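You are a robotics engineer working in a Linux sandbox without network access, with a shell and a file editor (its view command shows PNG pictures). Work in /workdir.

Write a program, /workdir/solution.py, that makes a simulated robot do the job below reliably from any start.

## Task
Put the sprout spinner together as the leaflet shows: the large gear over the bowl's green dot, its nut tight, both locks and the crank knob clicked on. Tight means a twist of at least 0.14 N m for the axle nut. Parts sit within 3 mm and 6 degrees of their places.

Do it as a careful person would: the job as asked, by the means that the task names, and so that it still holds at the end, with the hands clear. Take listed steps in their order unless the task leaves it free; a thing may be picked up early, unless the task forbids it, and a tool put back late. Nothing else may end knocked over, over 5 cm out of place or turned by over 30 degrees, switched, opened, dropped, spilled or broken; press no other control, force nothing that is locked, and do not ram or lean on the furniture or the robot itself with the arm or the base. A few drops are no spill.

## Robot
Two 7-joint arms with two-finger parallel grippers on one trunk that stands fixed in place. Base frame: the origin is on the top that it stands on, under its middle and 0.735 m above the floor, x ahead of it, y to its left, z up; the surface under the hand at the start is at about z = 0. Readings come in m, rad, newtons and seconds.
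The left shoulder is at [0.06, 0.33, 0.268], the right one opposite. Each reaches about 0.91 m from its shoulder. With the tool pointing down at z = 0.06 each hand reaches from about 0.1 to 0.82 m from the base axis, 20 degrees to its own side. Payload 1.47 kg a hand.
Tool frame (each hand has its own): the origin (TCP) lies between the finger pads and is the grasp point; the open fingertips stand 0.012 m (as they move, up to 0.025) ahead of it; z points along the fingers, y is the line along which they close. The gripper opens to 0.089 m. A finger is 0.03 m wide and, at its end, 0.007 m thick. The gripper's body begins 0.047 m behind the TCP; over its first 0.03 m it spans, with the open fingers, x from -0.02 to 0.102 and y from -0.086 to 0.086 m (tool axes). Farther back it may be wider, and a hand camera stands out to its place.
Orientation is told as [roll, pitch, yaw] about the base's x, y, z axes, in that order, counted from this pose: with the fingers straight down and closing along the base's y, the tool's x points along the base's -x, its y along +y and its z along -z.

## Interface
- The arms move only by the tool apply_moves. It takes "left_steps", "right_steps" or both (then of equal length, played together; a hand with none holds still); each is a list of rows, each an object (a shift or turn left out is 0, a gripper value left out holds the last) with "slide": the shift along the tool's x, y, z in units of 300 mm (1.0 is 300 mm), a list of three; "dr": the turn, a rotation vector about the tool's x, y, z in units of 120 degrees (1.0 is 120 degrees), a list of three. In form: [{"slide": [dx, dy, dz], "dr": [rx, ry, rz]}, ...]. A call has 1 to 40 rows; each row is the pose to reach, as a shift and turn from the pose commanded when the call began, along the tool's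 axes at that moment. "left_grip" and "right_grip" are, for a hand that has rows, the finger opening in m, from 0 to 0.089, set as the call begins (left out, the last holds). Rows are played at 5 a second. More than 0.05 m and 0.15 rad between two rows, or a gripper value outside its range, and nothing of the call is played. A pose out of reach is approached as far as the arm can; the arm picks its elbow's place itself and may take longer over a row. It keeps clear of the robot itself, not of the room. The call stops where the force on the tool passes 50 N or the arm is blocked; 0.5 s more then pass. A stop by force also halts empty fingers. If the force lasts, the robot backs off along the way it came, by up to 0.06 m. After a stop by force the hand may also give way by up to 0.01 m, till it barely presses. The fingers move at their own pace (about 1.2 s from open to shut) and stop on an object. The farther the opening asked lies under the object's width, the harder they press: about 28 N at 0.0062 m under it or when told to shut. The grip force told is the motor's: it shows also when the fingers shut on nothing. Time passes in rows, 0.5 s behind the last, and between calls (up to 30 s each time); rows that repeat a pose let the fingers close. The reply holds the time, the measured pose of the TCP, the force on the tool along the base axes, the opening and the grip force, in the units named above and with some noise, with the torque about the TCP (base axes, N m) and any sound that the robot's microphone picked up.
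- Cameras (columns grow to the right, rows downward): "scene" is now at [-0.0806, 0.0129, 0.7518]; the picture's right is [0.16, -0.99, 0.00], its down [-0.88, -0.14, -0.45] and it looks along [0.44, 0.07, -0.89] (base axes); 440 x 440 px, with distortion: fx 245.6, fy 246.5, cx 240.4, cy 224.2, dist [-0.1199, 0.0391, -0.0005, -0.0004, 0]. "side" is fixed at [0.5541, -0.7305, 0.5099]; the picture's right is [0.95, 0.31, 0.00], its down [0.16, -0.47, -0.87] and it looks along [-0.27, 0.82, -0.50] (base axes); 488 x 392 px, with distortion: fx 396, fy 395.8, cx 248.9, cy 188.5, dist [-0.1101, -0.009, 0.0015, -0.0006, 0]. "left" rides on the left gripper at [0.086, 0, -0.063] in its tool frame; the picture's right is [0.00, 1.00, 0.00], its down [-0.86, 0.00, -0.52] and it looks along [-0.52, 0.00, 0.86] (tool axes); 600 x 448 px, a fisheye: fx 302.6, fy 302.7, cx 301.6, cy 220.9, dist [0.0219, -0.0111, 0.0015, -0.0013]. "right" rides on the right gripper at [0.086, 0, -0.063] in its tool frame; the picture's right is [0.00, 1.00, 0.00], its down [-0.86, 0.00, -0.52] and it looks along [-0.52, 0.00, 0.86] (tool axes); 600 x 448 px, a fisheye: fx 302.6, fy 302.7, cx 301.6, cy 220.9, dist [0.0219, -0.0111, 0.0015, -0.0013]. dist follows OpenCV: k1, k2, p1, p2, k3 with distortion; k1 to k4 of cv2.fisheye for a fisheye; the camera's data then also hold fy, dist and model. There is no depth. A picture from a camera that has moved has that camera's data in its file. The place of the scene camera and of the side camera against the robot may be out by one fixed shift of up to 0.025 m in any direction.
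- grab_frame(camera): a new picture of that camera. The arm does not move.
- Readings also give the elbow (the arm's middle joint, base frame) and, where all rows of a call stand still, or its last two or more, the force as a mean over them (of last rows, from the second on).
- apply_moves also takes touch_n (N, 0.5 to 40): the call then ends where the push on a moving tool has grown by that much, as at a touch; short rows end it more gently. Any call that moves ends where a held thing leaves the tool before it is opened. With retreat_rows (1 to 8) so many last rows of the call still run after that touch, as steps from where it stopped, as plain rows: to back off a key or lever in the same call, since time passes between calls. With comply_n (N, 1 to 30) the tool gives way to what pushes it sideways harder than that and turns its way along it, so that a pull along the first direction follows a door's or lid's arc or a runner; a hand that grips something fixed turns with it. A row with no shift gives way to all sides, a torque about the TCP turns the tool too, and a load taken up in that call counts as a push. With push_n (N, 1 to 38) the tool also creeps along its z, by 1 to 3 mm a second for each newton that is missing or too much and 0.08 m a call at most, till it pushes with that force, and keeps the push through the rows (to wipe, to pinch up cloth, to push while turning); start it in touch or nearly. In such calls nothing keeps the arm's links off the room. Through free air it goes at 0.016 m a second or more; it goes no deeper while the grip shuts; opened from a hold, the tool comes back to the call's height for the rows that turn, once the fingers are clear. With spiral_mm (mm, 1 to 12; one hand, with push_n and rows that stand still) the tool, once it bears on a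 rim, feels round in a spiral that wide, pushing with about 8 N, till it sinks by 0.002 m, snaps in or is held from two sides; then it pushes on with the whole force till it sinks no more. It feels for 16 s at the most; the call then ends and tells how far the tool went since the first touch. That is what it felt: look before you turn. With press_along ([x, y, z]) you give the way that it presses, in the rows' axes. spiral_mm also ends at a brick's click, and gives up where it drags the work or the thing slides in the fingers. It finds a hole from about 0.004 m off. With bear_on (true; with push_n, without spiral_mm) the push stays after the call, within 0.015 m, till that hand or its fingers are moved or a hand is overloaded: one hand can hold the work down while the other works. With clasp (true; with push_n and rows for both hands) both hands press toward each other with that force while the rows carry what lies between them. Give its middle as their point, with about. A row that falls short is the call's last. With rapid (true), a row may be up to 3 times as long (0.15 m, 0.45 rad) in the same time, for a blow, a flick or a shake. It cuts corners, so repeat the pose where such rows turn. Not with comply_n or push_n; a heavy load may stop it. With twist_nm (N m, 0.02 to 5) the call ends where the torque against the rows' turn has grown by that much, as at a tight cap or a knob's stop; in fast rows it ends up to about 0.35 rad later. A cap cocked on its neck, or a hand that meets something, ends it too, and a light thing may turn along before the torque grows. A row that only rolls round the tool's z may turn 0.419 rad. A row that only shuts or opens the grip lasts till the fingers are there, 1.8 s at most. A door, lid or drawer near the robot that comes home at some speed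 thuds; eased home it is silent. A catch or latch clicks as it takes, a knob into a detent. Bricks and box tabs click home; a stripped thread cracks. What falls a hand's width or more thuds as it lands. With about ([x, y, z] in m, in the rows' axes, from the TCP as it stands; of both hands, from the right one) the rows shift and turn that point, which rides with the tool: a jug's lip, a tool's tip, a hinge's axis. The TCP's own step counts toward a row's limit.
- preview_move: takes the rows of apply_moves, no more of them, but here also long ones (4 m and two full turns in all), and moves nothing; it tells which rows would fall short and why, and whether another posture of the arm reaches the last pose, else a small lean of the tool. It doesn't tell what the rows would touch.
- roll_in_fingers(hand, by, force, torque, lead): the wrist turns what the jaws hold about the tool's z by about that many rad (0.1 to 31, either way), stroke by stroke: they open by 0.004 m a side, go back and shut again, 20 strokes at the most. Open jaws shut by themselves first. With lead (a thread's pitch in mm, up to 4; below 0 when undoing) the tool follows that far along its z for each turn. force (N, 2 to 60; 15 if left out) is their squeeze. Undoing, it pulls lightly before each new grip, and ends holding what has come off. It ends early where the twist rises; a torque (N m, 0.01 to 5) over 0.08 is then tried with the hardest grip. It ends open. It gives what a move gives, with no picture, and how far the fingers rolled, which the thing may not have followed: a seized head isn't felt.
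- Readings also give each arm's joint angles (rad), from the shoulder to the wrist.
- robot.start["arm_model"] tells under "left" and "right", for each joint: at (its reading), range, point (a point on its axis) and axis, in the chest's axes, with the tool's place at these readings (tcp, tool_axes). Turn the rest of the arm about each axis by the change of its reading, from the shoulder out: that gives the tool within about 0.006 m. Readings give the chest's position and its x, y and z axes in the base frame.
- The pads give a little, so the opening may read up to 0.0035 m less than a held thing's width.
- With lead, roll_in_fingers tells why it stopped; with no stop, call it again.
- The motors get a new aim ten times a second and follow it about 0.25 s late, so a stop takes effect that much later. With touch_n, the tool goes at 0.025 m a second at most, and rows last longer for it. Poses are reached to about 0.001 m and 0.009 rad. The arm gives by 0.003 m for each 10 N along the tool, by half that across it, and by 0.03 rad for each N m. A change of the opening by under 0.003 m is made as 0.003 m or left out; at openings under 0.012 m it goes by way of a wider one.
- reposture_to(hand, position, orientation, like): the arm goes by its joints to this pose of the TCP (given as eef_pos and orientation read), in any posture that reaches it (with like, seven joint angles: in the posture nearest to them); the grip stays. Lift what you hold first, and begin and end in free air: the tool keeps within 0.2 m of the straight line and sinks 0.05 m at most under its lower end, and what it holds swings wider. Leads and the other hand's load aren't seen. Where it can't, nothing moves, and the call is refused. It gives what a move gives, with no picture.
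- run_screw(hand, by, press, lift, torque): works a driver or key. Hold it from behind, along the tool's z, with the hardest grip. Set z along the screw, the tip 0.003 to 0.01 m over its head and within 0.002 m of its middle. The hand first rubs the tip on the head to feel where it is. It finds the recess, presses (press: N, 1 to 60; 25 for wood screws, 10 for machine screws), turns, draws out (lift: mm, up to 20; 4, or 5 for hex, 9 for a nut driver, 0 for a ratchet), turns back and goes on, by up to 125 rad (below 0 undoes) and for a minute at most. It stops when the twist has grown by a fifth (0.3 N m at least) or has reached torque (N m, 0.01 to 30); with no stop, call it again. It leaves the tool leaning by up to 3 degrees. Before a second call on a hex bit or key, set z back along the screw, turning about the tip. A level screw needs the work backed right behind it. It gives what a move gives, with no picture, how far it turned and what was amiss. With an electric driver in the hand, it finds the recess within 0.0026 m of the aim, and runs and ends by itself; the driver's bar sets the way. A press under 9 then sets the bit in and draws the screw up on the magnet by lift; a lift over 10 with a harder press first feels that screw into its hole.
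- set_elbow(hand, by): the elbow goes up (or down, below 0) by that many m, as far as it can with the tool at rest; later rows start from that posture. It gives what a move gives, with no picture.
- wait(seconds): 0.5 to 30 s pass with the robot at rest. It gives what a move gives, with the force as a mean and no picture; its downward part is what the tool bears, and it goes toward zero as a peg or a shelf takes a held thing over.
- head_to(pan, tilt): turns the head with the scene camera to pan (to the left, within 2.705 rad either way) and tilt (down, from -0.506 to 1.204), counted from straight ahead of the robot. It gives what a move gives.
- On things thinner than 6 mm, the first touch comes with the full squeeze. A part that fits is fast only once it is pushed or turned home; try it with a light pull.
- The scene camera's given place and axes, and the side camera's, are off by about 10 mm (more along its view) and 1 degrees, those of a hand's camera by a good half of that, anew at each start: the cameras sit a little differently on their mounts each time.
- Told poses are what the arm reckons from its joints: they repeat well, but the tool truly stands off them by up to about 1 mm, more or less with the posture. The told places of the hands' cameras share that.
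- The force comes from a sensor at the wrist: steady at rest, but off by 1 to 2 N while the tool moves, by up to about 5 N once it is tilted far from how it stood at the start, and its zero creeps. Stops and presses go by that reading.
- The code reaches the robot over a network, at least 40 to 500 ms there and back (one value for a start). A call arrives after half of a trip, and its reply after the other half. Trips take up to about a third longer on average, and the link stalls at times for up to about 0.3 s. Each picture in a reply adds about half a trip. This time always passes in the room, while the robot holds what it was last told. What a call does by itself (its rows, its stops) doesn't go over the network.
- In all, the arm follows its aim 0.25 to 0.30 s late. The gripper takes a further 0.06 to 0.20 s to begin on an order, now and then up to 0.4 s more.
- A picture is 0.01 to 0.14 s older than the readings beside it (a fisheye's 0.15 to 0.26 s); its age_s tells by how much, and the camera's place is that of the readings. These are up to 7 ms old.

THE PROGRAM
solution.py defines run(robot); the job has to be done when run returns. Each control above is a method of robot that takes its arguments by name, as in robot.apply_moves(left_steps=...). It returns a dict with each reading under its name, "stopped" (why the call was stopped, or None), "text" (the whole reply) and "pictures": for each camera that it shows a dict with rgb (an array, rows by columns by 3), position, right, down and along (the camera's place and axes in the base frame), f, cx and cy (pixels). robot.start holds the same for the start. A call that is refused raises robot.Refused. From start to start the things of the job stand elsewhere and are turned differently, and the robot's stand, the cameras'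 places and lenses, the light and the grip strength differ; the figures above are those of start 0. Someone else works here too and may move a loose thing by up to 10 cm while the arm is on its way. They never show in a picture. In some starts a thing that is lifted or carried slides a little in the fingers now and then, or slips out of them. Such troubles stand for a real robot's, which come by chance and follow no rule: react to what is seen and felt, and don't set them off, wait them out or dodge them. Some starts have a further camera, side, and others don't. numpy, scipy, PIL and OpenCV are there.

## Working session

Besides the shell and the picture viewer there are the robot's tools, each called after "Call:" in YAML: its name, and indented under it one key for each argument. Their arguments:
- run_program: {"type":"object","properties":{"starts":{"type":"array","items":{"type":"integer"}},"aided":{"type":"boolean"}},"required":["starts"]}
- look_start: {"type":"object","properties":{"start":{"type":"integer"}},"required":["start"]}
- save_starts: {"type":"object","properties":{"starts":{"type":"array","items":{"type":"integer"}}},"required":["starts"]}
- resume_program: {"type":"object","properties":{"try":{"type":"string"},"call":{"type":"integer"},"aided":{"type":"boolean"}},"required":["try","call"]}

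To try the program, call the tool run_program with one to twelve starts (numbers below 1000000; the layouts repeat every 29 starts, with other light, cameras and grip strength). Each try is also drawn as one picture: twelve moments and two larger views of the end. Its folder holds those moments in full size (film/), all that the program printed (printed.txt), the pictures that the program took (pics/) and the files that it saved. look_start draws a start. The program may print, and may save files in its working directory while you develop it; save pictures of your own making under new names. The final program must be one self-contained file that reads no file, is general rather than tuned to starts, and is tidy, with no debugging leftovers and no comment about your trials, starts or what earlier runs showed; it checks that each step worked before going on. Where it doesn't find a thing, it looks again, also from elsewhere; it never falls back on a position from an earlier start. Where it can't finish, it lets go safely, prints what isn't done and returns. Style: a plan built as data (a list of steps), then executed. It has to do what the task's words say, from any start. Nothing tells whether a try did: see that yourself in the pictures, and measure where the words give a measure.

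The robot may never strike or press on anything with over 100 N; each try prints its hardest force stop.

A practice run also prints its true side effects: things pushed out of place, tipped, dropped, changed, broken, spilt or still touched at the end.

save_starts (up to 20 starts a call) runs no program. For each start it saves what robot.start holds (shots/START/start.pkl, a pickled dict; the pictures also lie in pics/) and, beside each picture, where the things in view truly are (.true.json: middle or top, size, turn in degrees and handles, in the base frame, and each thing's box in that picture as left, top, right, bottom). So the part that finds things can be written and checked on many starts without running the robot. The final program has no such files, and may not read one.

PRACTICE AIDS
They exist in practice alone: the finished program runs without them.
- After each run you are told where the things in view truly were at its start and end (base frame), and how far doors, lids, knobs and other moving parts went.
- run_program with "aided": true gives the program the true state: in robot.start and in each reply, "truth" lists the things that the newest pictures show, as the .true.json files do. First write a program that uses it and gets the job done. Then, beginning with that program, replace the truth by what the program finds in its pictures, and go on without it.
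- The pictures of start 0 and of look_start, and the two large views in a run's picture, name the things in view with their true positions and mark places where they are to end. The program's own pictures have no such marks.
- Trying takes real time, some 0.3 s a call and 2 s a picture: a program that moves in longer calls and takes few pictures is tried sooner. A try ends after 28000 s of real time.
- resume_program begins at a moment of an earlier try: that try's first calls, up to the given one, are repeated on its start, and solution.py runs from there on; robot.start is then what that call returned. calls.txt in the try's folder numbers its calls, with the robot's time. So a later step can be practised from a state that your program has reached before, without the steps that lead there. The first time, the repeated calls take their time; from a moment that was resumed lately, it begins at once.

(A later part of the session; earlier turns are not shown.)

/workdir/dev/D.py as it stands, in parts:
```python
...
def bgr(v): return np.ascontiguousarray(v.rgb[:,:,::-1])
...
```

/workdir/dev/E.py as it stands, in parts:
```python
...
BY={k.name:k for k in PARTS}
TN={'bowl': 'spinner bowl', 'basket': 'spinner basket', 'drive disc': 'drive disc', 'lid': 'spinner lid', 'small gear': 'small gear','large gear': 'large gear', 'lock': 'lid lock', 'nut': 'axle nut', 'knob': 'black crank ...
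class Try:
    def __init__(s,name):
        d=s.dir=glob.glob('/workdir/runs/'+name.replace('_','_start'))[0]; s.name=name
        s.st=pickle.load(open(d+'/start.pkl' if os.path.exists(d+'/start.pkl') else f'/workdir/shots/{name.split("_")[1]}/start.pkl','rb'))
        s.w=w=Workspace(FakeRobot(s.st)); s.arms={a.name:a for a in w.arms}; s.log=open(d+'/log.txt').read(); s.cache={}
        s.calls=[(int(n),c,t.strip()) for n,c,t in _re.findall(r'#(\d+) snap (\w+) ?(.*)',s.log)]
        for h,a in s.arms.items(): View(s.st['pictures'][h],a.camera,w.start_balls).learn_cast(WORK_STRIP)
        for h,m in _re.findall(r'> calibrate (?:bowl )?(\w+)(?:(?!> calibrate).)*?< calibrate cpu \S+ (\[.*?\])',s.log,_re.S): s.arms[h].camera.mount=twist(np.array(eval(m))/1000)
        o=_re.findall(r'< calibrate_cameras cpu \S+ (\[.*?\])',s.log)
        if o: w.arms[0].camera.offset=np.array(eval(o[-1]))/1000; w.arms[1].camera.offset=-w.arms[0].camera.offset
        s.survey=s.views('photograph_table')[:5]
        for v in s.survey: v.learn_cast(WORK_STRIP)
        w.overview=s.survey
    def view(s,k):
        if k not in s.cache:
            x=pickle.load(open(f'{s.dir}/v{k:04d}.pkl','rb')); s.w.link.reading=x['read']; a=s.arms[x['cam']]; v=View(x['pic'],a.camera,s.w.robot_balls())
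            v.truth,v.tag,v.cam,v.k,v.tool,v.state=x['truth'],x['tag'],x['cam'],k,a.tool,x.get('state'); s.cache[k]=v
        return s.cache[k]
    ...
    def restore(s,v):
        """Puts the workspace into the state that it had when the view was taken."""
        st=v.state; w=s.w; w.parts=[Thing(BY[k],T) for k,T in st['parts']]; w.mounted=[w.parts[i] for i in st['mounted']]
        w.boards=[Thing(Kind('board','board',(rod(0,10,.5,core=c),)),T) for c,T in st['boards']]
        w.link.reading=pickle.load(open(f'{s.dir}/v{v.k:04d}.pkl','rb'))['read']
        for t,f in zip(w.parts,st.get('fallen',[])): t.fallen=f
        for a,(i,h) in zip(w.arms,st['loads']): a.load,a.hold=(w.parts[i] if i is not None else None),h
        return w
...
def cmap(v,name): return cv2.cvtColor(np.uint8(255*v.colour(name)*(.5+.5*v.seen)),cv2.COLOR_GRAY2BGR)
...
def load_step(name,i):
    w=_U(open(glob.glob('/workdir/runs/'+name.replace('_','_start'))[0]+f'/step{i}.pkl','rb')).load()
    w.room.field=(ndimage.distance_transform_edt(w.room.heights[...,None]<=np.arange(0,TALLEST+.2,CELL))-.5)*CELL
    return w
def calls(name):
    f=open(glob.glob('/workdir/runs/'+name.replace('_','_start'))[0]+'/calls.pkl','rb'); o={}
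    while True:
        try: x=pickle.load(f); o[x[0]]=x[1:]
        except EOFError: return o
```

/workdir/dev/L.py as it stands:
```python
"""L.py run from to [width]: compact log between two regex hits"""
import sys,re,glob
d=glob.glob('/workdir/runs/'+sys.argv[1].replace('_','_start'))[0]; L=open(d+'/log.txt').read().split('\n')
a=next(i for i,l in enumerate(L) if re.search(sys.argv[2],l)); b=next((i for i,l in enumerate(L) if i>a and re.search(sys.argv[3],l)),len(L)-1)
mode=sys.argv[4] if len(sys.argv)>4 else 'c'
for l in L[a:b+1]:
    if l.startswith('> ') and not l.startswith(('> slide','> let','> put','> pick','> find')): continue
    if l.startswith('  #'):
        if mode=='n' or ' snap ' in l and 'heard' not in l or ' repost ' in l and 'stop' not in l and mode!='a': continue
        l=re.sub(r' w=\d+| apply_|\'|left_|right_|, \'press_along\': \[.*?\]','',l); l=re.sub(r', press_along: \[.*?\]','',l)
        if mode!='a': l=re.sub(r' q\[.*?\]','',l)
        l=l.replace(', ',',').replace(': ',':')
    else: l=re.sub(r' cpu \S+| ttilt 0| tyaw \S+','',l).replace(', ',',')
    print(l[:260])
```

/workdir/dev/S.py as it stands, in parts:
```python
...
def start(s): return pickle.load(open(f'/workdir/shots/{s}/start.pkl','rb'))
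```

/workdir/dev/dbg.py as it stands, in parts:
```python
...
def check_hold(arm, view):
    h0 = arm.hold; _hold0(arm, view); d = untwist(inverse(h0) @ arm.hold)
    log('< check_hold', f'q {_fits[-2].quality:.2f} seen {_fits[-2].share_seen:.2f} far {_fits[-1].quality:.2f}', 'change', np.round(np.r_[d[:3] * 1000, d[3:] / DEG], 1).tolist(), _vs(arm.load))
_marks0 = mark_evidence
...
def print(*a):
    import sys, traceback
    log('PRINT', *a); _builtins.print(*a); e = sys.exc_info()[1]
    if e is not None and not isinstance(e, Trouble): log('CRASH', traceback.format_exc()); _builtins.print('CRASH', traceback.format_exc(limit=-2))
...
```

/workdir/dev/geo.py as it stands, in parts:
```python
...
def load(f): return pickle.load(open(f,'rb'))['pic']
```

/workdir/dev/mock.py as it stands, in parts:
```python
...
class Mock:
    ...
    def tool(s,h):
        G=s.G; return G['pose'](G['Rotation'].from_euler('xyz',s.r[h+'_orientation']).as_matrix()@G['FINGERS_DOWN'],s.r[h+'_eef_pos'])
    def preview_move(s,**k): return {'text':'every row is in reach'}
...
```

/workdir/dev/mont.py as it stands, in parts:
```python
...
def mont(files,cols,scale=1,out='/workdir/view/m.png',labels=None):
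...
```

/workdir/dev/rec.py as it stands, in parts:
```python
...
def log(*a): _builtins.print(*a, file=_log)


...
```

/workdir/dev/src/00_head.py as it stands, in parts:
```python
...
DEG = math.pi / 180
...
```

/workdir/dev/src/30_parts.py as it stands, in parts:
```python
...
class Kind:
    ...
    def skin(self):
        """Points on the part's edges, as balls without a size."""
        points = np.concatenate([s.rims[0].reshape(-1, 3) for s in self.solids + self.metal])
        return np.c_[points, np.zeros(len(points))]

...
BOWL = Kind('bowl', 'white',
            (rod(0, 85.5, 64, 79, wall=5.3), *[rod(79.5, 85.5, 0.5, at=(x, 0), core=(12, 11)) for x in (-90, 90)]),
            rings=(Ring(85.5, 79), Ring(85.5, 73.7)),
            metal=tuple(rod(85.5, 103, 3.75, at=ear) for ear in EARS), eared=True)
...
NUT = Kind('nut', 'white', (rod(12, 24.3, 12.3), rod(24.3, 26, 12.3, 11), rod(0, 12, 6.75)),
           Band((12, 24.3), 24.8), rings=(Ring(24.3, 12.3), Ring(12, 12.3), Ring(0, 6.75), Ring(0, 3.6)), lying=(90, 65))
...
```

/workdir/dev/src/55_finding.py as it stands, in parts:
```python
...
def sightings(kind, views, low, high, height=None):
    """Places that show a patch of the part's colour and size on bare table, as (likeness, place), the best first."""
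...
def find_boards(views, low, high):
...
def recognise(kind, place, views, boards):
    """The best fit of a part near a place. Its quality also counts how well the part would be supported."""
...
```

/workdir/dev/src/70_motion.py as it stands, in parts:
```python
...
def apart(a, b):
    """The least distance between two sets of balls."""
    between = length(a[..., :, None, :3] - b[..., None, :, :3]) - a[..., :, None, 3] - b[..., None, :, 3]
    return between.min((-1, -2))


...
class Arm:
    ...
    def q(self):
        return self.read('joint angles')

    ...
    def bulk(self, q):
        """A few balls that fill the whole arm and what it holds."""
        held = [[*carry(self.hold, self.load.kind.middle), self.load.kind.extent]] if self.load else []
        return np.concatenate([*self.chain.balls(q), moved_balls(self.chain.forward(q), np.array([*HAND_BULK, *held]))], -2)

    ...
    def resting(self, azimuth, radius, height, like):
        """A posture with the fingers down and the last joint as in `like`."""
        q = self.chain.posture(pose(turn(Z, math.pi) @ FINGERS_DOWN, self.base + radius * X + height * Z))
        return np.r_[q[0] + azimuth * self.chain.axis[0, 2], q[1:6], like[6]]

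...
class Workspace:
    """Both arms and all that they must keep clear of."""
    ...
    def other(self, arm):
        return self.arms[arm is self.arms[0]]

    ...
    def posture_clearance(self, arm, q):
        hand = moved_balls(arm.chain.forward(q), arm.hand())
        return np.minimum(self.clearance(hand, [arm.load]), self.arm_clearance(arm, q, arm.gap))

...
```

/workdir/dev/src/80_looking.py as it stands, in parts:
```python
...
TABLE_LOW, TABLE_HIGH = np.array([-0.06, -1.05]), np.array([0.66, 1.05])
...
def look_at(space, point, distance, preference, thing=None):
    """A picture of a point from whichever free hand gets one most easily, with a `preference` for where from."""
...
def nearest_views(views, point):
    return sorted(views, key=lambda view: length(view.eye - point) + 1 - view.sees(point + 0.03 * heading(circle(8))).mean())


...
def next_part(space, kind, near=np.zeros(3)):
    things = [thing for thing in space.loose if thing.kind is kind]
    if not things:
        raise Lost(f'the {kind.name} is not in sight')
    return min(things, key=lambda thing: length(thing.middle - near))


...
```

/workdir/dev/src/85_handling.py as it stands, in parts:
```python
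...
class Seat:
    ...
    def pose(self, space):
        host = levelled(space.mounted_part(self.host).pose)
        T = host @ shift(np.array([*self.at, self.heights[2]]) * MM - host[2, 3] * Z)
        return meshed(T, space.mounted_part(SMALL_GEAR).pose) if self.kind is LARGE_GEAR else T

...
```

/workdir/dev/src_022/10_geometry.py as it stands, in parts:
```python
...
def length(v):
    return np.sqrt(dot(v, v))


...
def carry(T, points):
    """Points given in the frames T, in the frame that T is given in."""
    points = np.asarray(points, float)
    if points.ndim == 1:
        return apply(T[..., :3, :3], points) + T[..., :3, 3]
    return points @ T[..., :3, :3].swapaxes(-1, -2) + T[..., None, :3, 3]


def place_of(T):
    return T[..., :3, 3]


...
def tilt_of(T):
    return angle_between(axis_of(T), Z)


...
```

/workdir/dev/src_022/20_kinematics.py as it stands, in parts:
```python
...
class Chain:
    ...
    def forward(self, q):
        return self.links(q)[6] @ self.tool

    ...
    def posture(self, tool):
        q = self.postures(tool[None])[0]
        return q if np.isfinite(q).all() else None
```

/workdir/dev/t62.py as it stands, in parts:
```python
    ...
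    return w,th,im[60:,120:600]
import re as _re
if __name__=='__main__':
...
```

View /workdir/view/m.png

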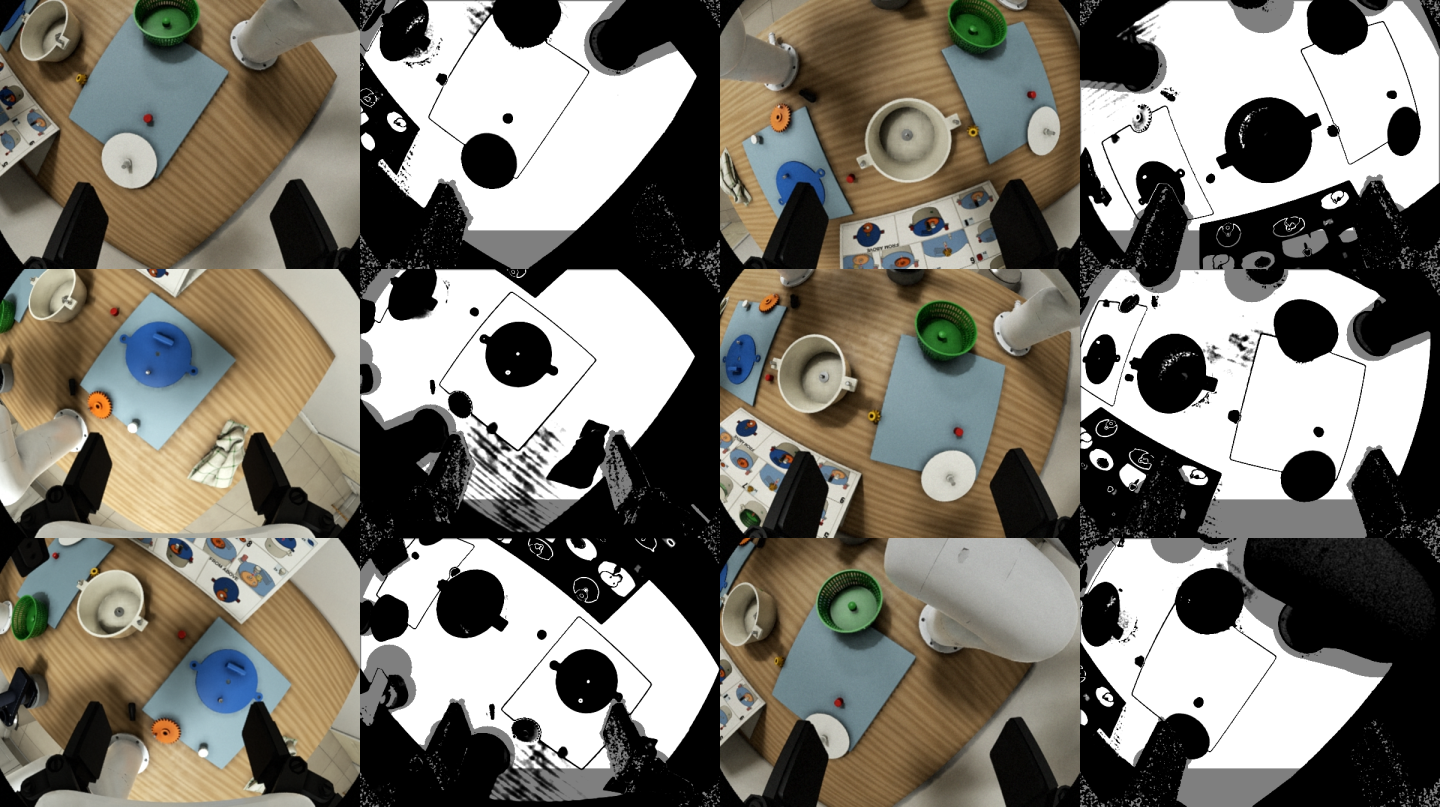

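```bash
cd /workdir/dev; sed -i 's/^import re as _re$/import re; _re=re; __all__=[k for k in dir() if not k.startswith("__")]/' t62.py; grep -h -B2 "REFUSED" ../runs/023_start{5,10}/log.txt | cut -c1-420 | grep -v "^>"; grep -m2 -B5 "REFUSED" ../runs/023_start16/log.txt | cut -c1-420 | grep -v "^>"; cat > t64.py <<'EOF'
from E import *
import re
for n in (5,10,16):
    c=calls(f'023_{n}'); last=None; seen=0
    for k,(name,a,r) in c.items():
        if isinstance(r,str):
            seen+=1
            if seen<7: print(n,k,a['hand'],'from',np.round(last[a['hand']+'_joint angles'],2),'to',np.round(a['like'],2),np.round(a['position'],3))
        elif name!='grab_frame': last=r
EOF
python t64.py
```

```text
  #319 t=632.3 w=958 repost {'hand': 'right'} p[275.7, -351.7, 268.7] F[0.8, 0.2, -0.5] M[-0.01, 0.14, 0.01] gap 88.7 q[-0.26, -0.98, -0.0, 2.67, 0.15, 1.44, -2.07]
  #320 REFUSED reposture_to {'hand': 'right'} it found no way there; nothing moved
--
  #305 t=565.0 w=1032 repost {'hand': 'left'} p[480.6, 331.2, 361.1] F[0.6, -0.6, 0.5] M[0.11, 0.09, 0.01] gap 88.3 q[0.01, -0.19, -0.01, 1.87, 0.0, 1.46, -2.14]
  #306 t=566.3 w=1035 repost {'hand': 'right'} p[152.2, -479.7, 180.1] F[-0.6, 0.0, -0.7] M[-0.01, -0.1, 0.01] gap 74.4 q[-0.8, -0.78, 0.02, 2.8, -0.16, 1.44, 2.6]
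  #307 REFUSED reposture_to {'hand': 'right'} it found no way there; nothing moved
  #365 t=750.2 w=1118 apply_ {'right_steps': 1, 'right_grip': 0.0} p[409.5, -459.1, 33.0] F[-0.1, -0.3, 0.5] M[0.06, 0.02, 0.05] gap 25.2 q[-0.66, 0.25, 0.04, 2.95, -0.46, -0.66, -0.05]
  #366 t=753.6 w=1124 apply_ {'right_steps': 12, 'touch_n': 12} p[409.2, -459.1, 82.2] F[0.4, -0.5, 0.2] M[0.08, 0.06, 0.06] gap 25.2 q[-0.76, -0.01, 0.04, 2.95, -0.86, -0.45, 0.29]
< pick_up cpu 0.7 q 0.70 seen 1.00 nut mid[420.2, -459.4, 60.8] tilt 65.2 yaw 173.8 ERR[-0.8, -0.4, 49.8] ttilt 64 tyaw -85.0
  #367 REFUSED reposture_to {'hand': 'right'} it found no way there; nothing moved
< travel TROUBLE reposture_to was refused: it found no way there; nothing moved
  #368 REFUSED reposture_to {'hand': 'right'} it found no way there; nothing moved
5 320 right from [-0.26 -0.98 -0.    2.67  0.15  1.44 -2.07] to [-0.5  -1.9   0.03  2.49 -0.61  2.25 -1.66] [-0.057 -0.418  0.366]
10 307 right from [-0.8  -0.78  0.02  2.8  -0.16  1.44  2.6 ] to [ 0.66 -0.18  0.    2.39  0.32  1.38 -2.61] [ 0.245 -0.095  0.18 ]
16 367 right from [-0.76 -0.01  0.04  2.95 -0.86 -0.45  0.29] to [-0.32 -0.58  0.    2.94  0.62  0.21 -0.77] [ 0.409 -0.459  0.18 ]
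16 368 right from [-0.76 -0.01  0.04  2.95 -0.86 -0.45  0.29] to [-0.05 -0.25  0.    2.51 -0.66  0.97 -1.2 ] [ 0.42  -0.446  0.18 ]
16 369 right from [-0.76 -0.01  0.04  2.95 -0.86 -0.45  0.29] to [-0.32 -0.58  0.    2.94  0.62  0.21 -0.77] [ 0.409 -0.459  0.18 ]
16 370 right from [-0.76 -0.01  0.04  2.95 -0.86 -0.45  0.29] to [-0.32 -0.58  0.    2.94  0.62  0.21 -0.77] [ 0.409 -0.459  0.18 ]
16 373 right from [-0.86 -0.22  0.11  2.59 -2.16 -0.46  1.67] to [-0.26 -0.38  0.05  2.37 -1.08  0.53  1.2 ] [ 0.541 -0.484  0.361]
16 374 right from [-0.86 -0.22  0.11  2.59 -2.16 -0.46  1.67] to [-0.13 -0.25  0.05  2.7  -0.84  0.28  1.11] [ 0.482 -0.362  0.153]
```

```bash
cd /workdir/dev; cat > t65.py <<'EOF'
from E import *
w=load_step('023_22',10)
for a in w.arms:
    print(a.name,a.q.round(2),place_of(a.tool).round(3),'clear',w.posture_clearance(a,a.q[None]).round(3))
th=next_part(w,NUT); print(th.middle)
mw=Workspace.make_way
def make_way(s,idle,swept):
    side=np.sign(idle.base[1]); working=s.other(idle)
    spots = np.array([idle.resting(side * azimuth * DEG, radius, height, idle.q) for azimuth in range(-30, 110, 15) for radius, height in ((0.3, 0.36), (0.42, 0.36), (0.3, 0.55))])
    print(idle.name,'now',apart(idle.bulk(idle.q),swept).round(3),'room',(apart(idle.bulk(spots), swept)*1000).round().astype(int).reshape(-1,3).max(1),'between',apart(idle.bulk(idle.q),working.bulk(working.q)))
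    return False
Workspace.make_way=make_way
try: look_at(w,th.middle,.16,from_above,th)
except Blocked as e: print(e,[(a.name,place_of(T).round(3),a.chain.posture(T).round(2)) for a,T in w.setbacks[-4:]])
r=Try('023_27'); w=r.w
for a in w.arms: a.camera.mount=pose(); a.camera.offset=np.zeros(3); print(a.camera.cast)
w.boards=find_boards(w.overview,TABLE_LOW,TABLE_HIGH)
for l,p in sightings(BOWL,w.overview,TABLE_LOW,TABLE_HIGH)[:4]: print(round(l,2),p,[round(recognise(BOWL,p,[v],w.boards).quality,2) for v in nearest_views(w.overview,p)[:3]])
ims=[cmap(v,'white') for v in w.overview[1:4]]
r=Try('023_9'); ks=[k for k,c,t in r.calls if t=='locate'][-8:-6]; seg=r.log[r.log.index('=== STEP 10'):]; ks=[int(a) for a in __import__('re').findall(r'#(\d+) snap',seg)][:2]
for k in ks:
    v=r.view(k); w=r.restore(v); ims.append(bgr(v))
print([l for l in seg.split('\n') if 'best_nearby cpu' in l][:2], [l for l in r.log.split('\n') if 'nut mid' in l][:2])
ims.append(bgr(r.survey[-1])); mont(ims,3,.7)
EOF
python t65.py 2>&1 | cut -c1-420 | tail -22
```

```text
left [1.04 0.45 0.04 1.6  0.28 1.14 1.3 ] [ 0.292 -0.205  0.176] clear [0.052]
right [-0.25 -0.19 -0.01  1.87  0.    1.47  2.32] [ 0.465 -0.438  0.36 ] clear [0.08]
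[-0.038  0.329  0.012]
left now -0.09 room [-30 -43 -50 -55 -51 -40 -25  -7  10  11] between 0.1138954246803886
left now -0.083 room [-29 -38 -40 -37 -29 -16  -1  16  22  22] between 0.1138954246803886
left now -0.09 room [-29 -40 -46 -45 -39 -33 -21  -9   7  18] between 0.1138954246803886
left now -0.073 room [-29 -38 -46 -49 -43 -36 -27 -13   3  18] between 0.1138954246803886
no arm gets to where it is needed [('left', array([-0.079,  0.362,  0.178]), array([-2.91, -1.4 ,  0.  ,  3.04,  0.  ,  1.51, -0.47])), ('right', array([0.024, 0.223, 0.138]), array([ 1.27,  0.52,  0.  ,  2.34, -0.97, -0.9 ,  0.27])), ('left', array([-0.127,  0.295,  0.157]), array([ 2.92, -0.71,  0.  ,  2.82,  0.04,  1.3 ,  0.11])), ('left', array([-0.087,  0.346,  0.116]), array([-2.97, -0.87,  0.  ,  3.02, -0.05, 
[ 0.02 -0.14]
[ 0.   -0.14]
0.73 [0.452 0.274 0.068] [np.float64(0.08), np.float64(0.09), np.float64(0.07)]
0.39 [ 0.54  -0.302  0.068] [np.float64(0.06), np.float64(0.05), np.float64(0.05)]
0.32 [ 0.3   -0.646  0.068] [np.float64(0.14), np.float64(0.2), np.float64(0.08)]
0.31 [-0.048 -0.27   0.068] [np.float64(0.06), np.float64(0.0), np.float64(0.0)]
['< best_nearby cpu 1.0 q 0.31 nut mid[539.9, -26.3, 11.6] tilt 65.0 yaw 92.5 ERR[377.9, 469.7, -1.4] ttilt 0 tyaw -17.0', '< best_nearby cpu 2.8 q 0.26 nut mid[540.3, -23.0, 10.8] tilt 81.8 yaw -98.1 ERR[378.3, 473.0, -2.2] ttilt 0 tyaw -17.0'] ['     nut mid[153.2, -488.4, 13.0] tilt 0.0 yaw -4.5 ERR[-8.8, 7.6, -0.0] ttilt 0 tyaw -17.0', '     nut mid[537.0, -18.7, 12.3] tilt 90.0 yaw 89.9 ERR[375.0, 477.3, -0.7] t
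```

View /workdir/view/m.png

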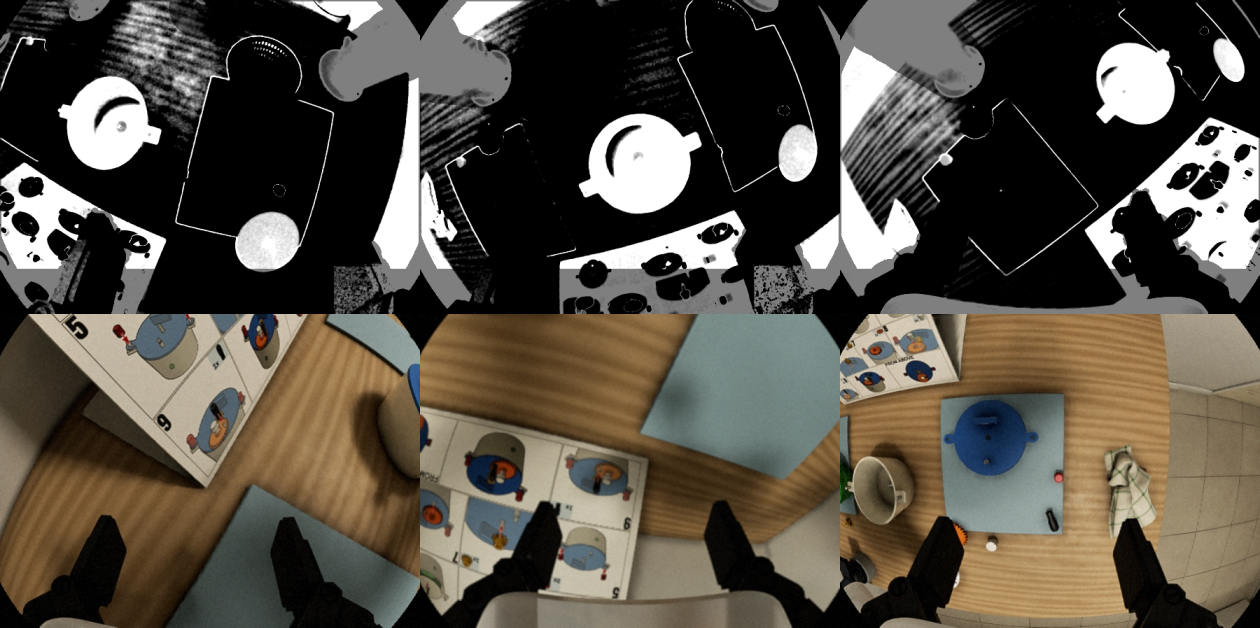

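```bash
cd /workdir/dev; cat > t64.py <<'EOF'
from E import *
rows=[]
for d in glob.glob('/workdir/runs/02[23]_*'):
    n=d.split('/')[-1].replace('start',''); c=calls(n); last=pickle.load(open(d+'/start.pkl','rb'))
    for k,(name,a,r) in c.items():
        if name=='reposture_to': rows.append((not isinstance(r,str),n,k,np.array(last[a['hand']+'_joint angles']),np.array(a['like']),None if isinstance(r,str) else np.array(r[a['hand']+'_joint angles']),last[a['hand']+'_eef_pos'][2]))
        if name!='grab_frame' and not isinstance(r,str): last=r
ok=[r for r in rows if r[0]]; print(len(ok),len(rows))
F=np.array([r[3] for r in ok]); print('from min',F.min(0),'max',F.max(0))
for r in sorted(ok,key=lambda r:r[3][5])[:8]: print(r[1],r[2],r[3].round(2),r[4].round(2),round(r[6],2))
print('off like',[(r[1],r[2],round(abs(r[4]-r[5]).max(),2)) for r in ok if abs(r[4]-r[5]).max()>.3][:12])
w=Try('023_16').w; ch=w.arms[1].chain; print(ch.low,ch.high)
for r in [r for r in rows if not r[0] and r[1]=='023_16'][::4]:
    q=np.linspace(r[3],r[4],9); t=place_of(ch.forward(q)); print(r[2],r[3].round(2),r[4].round(2),'z',t[:,2].round(2),'dev',length(t-np.linspace(t[0],t[-1],9)).max().round(2))
EOF
python t64.py
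```

```text
2891 2925
from min [-1.518 -1.285 -0.927  0.67  -1.682 -0.45  -2.876] max [2.096 1.229 0.764 3.105 1.696 2.674 2.89 ]
023_16 359 [-0.81 -0.19 -0.04  3.08 -1.08 -0.45  0.21] [-0.86 -0.11  0.    3.04 -1.04 -0.47  0.34] 0.09
023_6 281 [ 0.65 -0.2  -0.02  2.72  0.36  0.09 -0.42] [ 0.58 -0.42  0.    2.6   0.15  0.42 -0.24] 0.16
023_10 108 [ 1.03 -0.25  0.02  2.75 -0.03  0.1   0.04] [-0.   -0.19  0.    1.87 -0.    1.47  0.04] 0.16
022_3 91 [ 1.09  0.5   0.    1.96 -0.17  0.15  0.2 ] [ 1.1   0.37  0.    1.93 -0.1   0.31  0.14] 0.11
023_5 90 [ 1.25  0.21  0.04  2.31 -0.99  0.16  1.19] [1.17 0.48 0.   1.74 0.33 0.96 1.33] 0.11
023_18 79 [ 1.1   0.5   0.    1.94 -0.18  0.16  0.22] [0.97 0.88 0.   1.09 0.29 1.16 1.55] 0.11
023_5 419 [ 0.98 -0.01  0.14  2.46 -0.2   0.16  0.26] [ 0.26 -0.19  0.    1.87  0.    1.47  0.26] 0.18
023_22 126 [ 1.06  0.13  0.05  2.31 -0.25  0.17  0.3 ] [ 0.53 -0.23  0.03  2.25 -0.12  0.85  0.3 ] 0.16
off like [('023_2', 252, np.float64(1.17)), ('023_2', 356, np.float64(0.7)), ('023_2', 357, np.float64(0.73)), ('023_2', 358, np.float64(1.94)), ('023_2', 359, np.float64(0.42)), ('023_22', 216, np.float64(0.4)), ('023_5', 302, np.float64(0.83)), ('023_10', 19, np.float64(0.3)), ('023_10', 21, np.float64(0.35)), ('023_10', 308, np.float64(1.68))]
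[-3.054 -2.025 -3.054 -0.052 -3.054 -1.658 -3.054] [3.054 2.059 3.054 3.159 3.054 3.107 3.054]
367 [-0.76 -0.01  0.04  2.95 -0.86 -0.45  0.29] [-0.32 -0.58  0.    2.94  0.62  0.21 -0.77] z [0.08 0.1  0.11 0.13 0.14 0.15 0.16 0.17 0.18] dev 0.06
373 [-0.86 -0.22  0.11  2.59 -2.16 -0.46  1.67] [-0.26 -0.38  0.05  2.37 -1.08  0.53  1.2 ] z [0.17 0.19 0.22 0.25 0.28 0.31 0.33 0.35 0.36] dev 0.06
378 [-0.89 -0.24  0.15  2.56 -2.22 -0.48  1.76] [-0.26 -0.14  0.    2.76 -1.23  0.4  -1.21] z [0.18 0.17 0.17 0.16 0.15 0.13 0.12 0.1  0.08] dev 0.05
383 [-0.91 -0.26  0.18  2.53 -2.26 -0.51  1.83] [-0.2  -0.39  0.09  2.77 -0.8   0.2   1.32] z [0.19 0.2  0.21 0.22 0.22 0.22 0.21 0.2  0.19] dev 0.06
388 [-0.93 -0.28  0.21  2.51 -2.31 -0.55  1.89] [-0.57  0.03  0.1   2.28 -1.27  0.35  0.78] z [0.2  0.21 0.22 0.23 0.23 0.23 0.23 0.22 0.21] dev 0.05
393 [-0.95 -0.29  0.23  2.48 -2.34 -0.57  1.93] [-0.3  -0.41  0.11  2.32 -1.17  0.47  1.39] z [0.21 0.24 0.27 0.31 0.34 0.37 0.39 0.41 0.42] dev 0.07
398 [-0.97 -0.31  0.25  2.46 -2.37 -0.6   1.98] [-0.4  -0.16  0.    2.79 -1.49  0.2  -1.31] z [0.22 0.21 0.2  0.18 0.17 0.15 0.13 0.11 0.08] dev 0.05
403 [-0.99 -0.32  0.27  2.43 -2.39 -0.63  2.01] [-0.67 -0.42  0.13  2.29 -1.19  0.44  1.6 ] z [0.23 0.26 0.29 0.33 0.36 0.39 0.42 0.43 0.44] dev 0.08
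```

```bash
cd /workdir; python dev/L.py 023_5 "> pick_up large" "< slide_on" c | grep -v "best_near\|chart" | cut -c1-190 | head -48; python dev/L.py 023_10 "> pick_up large" "PRINT" a | cut -c1-220 | tail -8; grep -h "check_hold.*lid" runs/023_*/log.txt | sed 's/lid mid\[[^]]*\]//; s/< check_hold//' | cut -c1-170
```

```text
> pick_up large gear right
  #292 t=576.5 {steps:1,grip:0.0864} p[180.2,-448.9,91.7] F[0.9,-0.2,-0.3] M[0.04,0.16,0.0] gap 88.7
  #295 t=581.4 {steps:12,touch_n:6} p[161.2,-434.1,39.9] F[0.6,0.1,-0.3] M[0.02,0.13,0.02] gap 88.7
  #296 t=583.5 {steps:7,touch_n:6} p[155.9,-432.4,29.9] F[0.7,-0.1,0.0] M[0.04,0.1,0.0] gap 88.7
  #297 t=584.7 {steps:2} p[156.1,-432.5,28.7] F[0.6,0.1,-0.1] M[0.0,0.12,0.01] gap 88.7
  #298 t=585.8 {steps:2} p[156.8,-433.0,29.9] F[0.4,-0.1,-0.3] M[0.04,0.09,-0.01] gap 88.7
  #299 t=587.9 {steps:1,grip:0.0} p[156.8,-433.1,30.1] F[0.6,-0.1,0.2] M[0.04,0.09,-0.01] gap 74.5
  #300 t=590.9 {steps:11,touch_n:12} p[156.8,-432.0,79.9] F[0.8,-0.1,-0.7] M[0.04,0.15,0.0] gap 74.5
< pick_up q 0.43 seen 0.76 large gear mid[159.8,-431.8,61.5] tilt 10.3 yaw 152.8 ERR[-2.8,1.2,49.0] ttilt 9
  #302 t=594.5 repost {hand:right} p[269.6,-378.7,175.9] F[0.7,-0.4,-0.2] M[0.02,0.11,-0.08] gap 40.9 stopped (right hand):the held thing left the tool; the commanded pose is now the measure
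< travel TROUBLE the large gear slipped out of the fingers
< carry_to TROUBLE the large gear slipped out of the fingers
PRINT large gear onto the axle: the large gear slipped out of the fingers
> let_go right
  #303 t=596.2 {steps:1,grip:0.0529} p[268.3,-379.6,175.2] F[0.5,-0.9,-0.4] M[0.09,0.1,-0.08] gap 52.8
  #304 t=599.8 {steps:14,touch_n:12} p[284.9,-349.1,229.8] F[0.8,-0.5,-0.5] M[0.03,0.12,-0.09] gap 52.8
  #305 t=601.4 {steps:1,grip:0.0888} p[284.9,-349.1,229.7] F[0.7,-0.6,-0.4] M[0.06,0.12,-0.09] gap 88.7
< locate large gear mid[330.1,-280.2,7.0] tilt 0.0 yaw -11.4 ERR[-0.9,-1.2,-0.5]
< next_move right a30 u-13 d1.5 t30 SEAT
> pick_up large gear right
  #313 t=617.9 {steps:1,grip:0.0864} p[359.2,-334.6,122.2] F[0.2,-0.1,0.1] M[0.03,0.05,0.0] gap 88.7
  #317 t=627.0 {steps:12,touch_n:6} p[331.5,-282.3,34.4] F[0.4,-0.2,-0.5] M[0.08,0.08,0.04] gap 88.7
  #318 t=629.2 {steps:7,touch_n:6} p[330.4,-278.5,25.5] F[0.3,-0.9,-0.5] M[0.11,0.04,0.0] gap 88.7 stopped in row 7 (right hand):the force on the tool changed by as much as was asked; the co
< pick_up TROUBLE the fingers met something on their way to the large gear
PRINT large gear onto the axle: the fingers met something on their way to the large gear
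  #320 REFUSED reposture_to {hand:right} it found no way there; nothing moved
< travel TROUBLE reposture_to was refused: it found no way there; nothing moved
< locate large gear mid[330.5,-279.7,7.0] tilt 0.0 yaw -11.5 ERR[-0.5,-0.7,-0.5]
< next_move right a38 u-14 d0.5 t38 SEAT
> pick_up large gear right
  #327 t=644.5 {steps:1,grip:0.0864} p[304.4,-270.1,133.7] F[0.6,-0.4,-0.1] M[0.07,0.1,-0.01] gap 88.7
  #332 t=652.1 {steps:12,touch_n:6} p[333.1,-285.0,35.3] F[0.3,0.2,-0.3] M[0.01,0.06,0.03] gap 88.7
  #333 t=653.7 {steps:7,touch_n:6} p[332.8,-283.8,32.8] F[0.8,-0.3,-0.2] M[0.07,0.11,0.06] gap 88.7 stopped in row 4 (right hand):the force on the tool changed by as much as was asked; the c
< pick_up TROUBLE the fingers met something on their way to the large gear
PRINT large gear onto the axle: the fingers met something on their way to the large gear
< locate large gear mid[330.5,-279.8,7.0] tilt 0.0 yaw -11.4 ERR[-0.5,-0.8,-0.5]
< next_move right a53 u-14 d2.0 t53 SEAT
> pick_up large gear right
  #341 t=668.0 {steps:1,grip:0.0864} p[304.5,-270.0,134.0] F[0.7,-0.5,-0.1] M[0.09,0.11,-0.01] gap 88.7
  #346 t=676.3 {steps:12,touch_n:6} p[327.8,-292.3,31.4] F[0.2,0.1,-0.2] M[0.02,0.03,0.02] gap 88.7
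  #347 t=678.4 {steps:7,touch_n:6} p[329.6,-283.4,24.2] F[0.6,0.2,0.1] M[-0.02,0.06,0.07] gap 88.7
  #348 t=679.6 {steps:2} p[330.0,-282.5,24.3] F[0.9,0.2,0.0] M[-0.01,0.1,0.1] gap 88.7
  #349 t=680.8 {steps:2} p[329.4,-283.2,25.2] F[0.9,0.4,-0.1] M[-0.02,0.1,0.11] gap 88.7
  #350 t=682.9 {steps:1,grip:0.0} p[329.5,-283.0,25.3] F[0.6,0.0,0.0] M[0.06,0.1,0.09] gap 74.5
  #351 t=685.9 {steps:11,touch_n:12} p[329.3,-283.6,74.6] F[0.3,-0.2,-0.8] M[-0.02,0.07,0.05] gap 74.5
< pick_up q 0.66 seen 1.00 large gear mid[330.1,-279.6,56.1] tilt 0.5 yaw -11.4 ERR[-0.9,-0.6,48.6]
< check_hold q 0.15 seen 0.68 far 0.17 change [0.0,-0.0,-0.0,0.0,0.0,-0.0] large gear mid[300.6,-175.0,141.7] tilt 0.2 yaw -137.2 ERR[-1.4,3.0,0.2] ttilt 22
< check_spinner True q 0.75 seen 0.49 lid mid[350.3,-174.2,99.1] tilt 0.0 yaw -89.1 ERR[0.3,-0.2,-0.9]
  #305 t=565.0 repost {hand:left} p[480.6,331.2,361.1] F[0.6,-0.6,0.5] M[0.11,0.09,0.01] gap 88.3 q[0.01,-0.19,-0.01,1.87,0.0,1.46,-2.14]
  #306 t=566.3 repost {hand:right} p[152.2,-479.7,180.1] F[-0.6,0.0,-0.7] M[-0.01,-0.1,0.01] gap 74.4 q[-0.8,-0.78,0.02,2.8,-0.16,1.44,2.6]
  #307 REFUSED reposture_to {hand:right} it found no way there; nothing moved
< travel TROUBLE reposture_to was refused: it found no way there; nothing moved
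  #308 t=568.0 repost {hand:right} p[211.4,-459.0,179.7] F[-1.0,-0.1,-0.4] M[-0.02,-0.11,0.02] gap 48.4 q[-0.44,-0.7,0.02,2.76,-0.23,1.38,2.48] heard:thud stopped (right hand):the held thing left the tool; the commanded 
< travel TROUBLE the large gear slipped out of the fingers
< carry_to TROUBLE the large gear slipped out of the fingers
PRINT large gear onto the axle: the large gear slipped out of the fingers
 q 0.20 seen 0.76 far 0.38 change [1.2, -0.0, -4.5, -0.0, 1.6, 0.0]  tilt 1.6 yaw -81.1 ERR[1.7, -0.8, 1.3] ttilt 0 tyaw -81.0
 q 0.57 seen 0.78 far 0.55 change [-0.3, -0.4, 0.4, -0.2, -0.7, -0.0]  tilt 0.7 yaw -97.5 ERR[0.4, 0.5, 0.3] ttilt 1 tyaw -98.0
 q 0.44 seen 0.77 far 0.42 change [0.8, -0.2, 0.3, -0.1, 0.7, 0.0]  tilt 0.7 yaw -92.4 ERR[1.3, -1.2, 0.5] ttilt 0 tyaw -92.0
 q 0.37 seen 0.82 far 0.45 change [-1.7, -0.2, 0.3, -0.2, -0.3, -0.0]  tilt 0.6 yaw -89.7 ERR[0.6, 1.0, -0.2] ttilt 0 tyaw -90.0
 q 0.37 seen 0.75 far 0.37 change [-0.2, -0.1, 1.5, -0.0, -1.0, -0.0]  tilt 1.2 yaw -86.2 ERR[1.2, 0.2, 1.5] ttilt 0 tyaw -86.0
 q 0.33 seen 0.75 far 0.32 change [0.7, -0.1, 2.2, -0.0, -0.9, -0.0]  tilt 0.9 yaw -82.4 ERR[0.9, 0.8, 1.9] ttilt 0 tyaw -83.0
 q 0.26 seen 0.73 far 0.59 change [0.6, -0.2, -7.2, -0.1, -0.0, 0.0]  tilt 0.2 yaw -86.2 ERR[0.2, -0.4, -0.7] ttilt 0 tyaw -86.0
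 q 0.52 seen 0.73 far 0.57 change [0.2, -0.0, -3.4, 0.0, 0.8, 0.0]  tilt 0.7 yaw -89.6 ERR[0.7, -0.2, 1.2] ttilt 0 tyaw -90.0
 q 0.34 seen 0.76 far 0.32 change [-0.3, -0.0, 1.5, -0.1, -1.1, 0.0]  tilt 1.1 yaw -86.1 ERR[0.5, 0.6, 2.1] ttilt 0 tyaw -86.0
 q 0.61 seen 0.81 far 0.62 change [0.0, -0.4, -0.0, -0.3, -0.0, -0.0]  tilt 0.2 yaw -117.6 ERR[0.7, -0.5, -0.9] ttilt 0 tyaw -118.0
 q 0.63 seen 0.83 far 0.64 change [-0.6, -0.2, -4.6, -0.0, 0.2, 0.0]  tilt 0.3 yaw -117.5 ERR[0.4, -0.6, -0.6] ttilt 0 tyaw -117.0
 q 0.53 seen 0.82 far 0.54 change [-0.6, -0.4, -0.3, -0.3, -0.1, -0.0]  tilt 0.4 yaw -93.6 ERR[0.9, 0.5, -0.6] ttilt 0 tyaw -94.0
```

```bash
cd /workdir/dev; cat > t66.py <<'EOF'
from E import *
for d in sorted(glob.glob('/workdir/runs/02[23]_*')):
    name=d.split('/')[-1].replace('start',''); r=Try(name); out=[]; c=calls(name); prev=None
    if name=='023_2': continue
    for k,cam,tag in r.calls:
        x=pickle.load(open(f'{r.dir}/v{k:04d}.pkl','rb')); st=x['state']; i,h=st['loads'][cam=='right']
        if i is None or not x['truth']: continue
        kind=BY[st['parts'][i][0]]; T=st['parts'][i][1]; m=carry(T, Z * (kind.skin[:, 2].max() / 2))
        t=[t for t in x['truth'] if t['name']==TN[kind.name]]
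        if not t: continue
        t=min(t,key=lambda t:length(t['centre']-m)); e=(t['centre']-m)*1000; dt=t.get('tilt',0)-tilt_of(T)/DEG
        if length(e)>3.2 or abs(dt)>4: out.append(f'{kind.name[:7]}#{k} {e.round(1)} dt{dt:.0f}')
    print(name,' | '.join(out))
EOF
python t66.py
```

```text
022_0 
022_1 
022_12 
022_3 
022_4 
022_7 lid#162 [ 1.2  0.4 -3.4] dt-0 | small g#330 [-1.9 -1.5 -0.9] dt-5 | small g#353 [ 1.7  1.3 -3.5] dt27
023_10 lid#131 [-1.5 -0.8 -5.8] dt-0 | small g#264 [-0.4  0.7 -1. ] dt5
023_11 
023_16 
023_17 
023_18 
023_22 lid#149 [-0.3 -0.2 -6.5] dt-0
023_23 lid#134 [-0.7 -0.2 -4.6] dt-0
023_27 
023_5 large g#356 [ 1.4 -3.  -0.2] dt22
023_6 lid#166 [-0.3  1.1 -4. ] dt-0
023_9 
```

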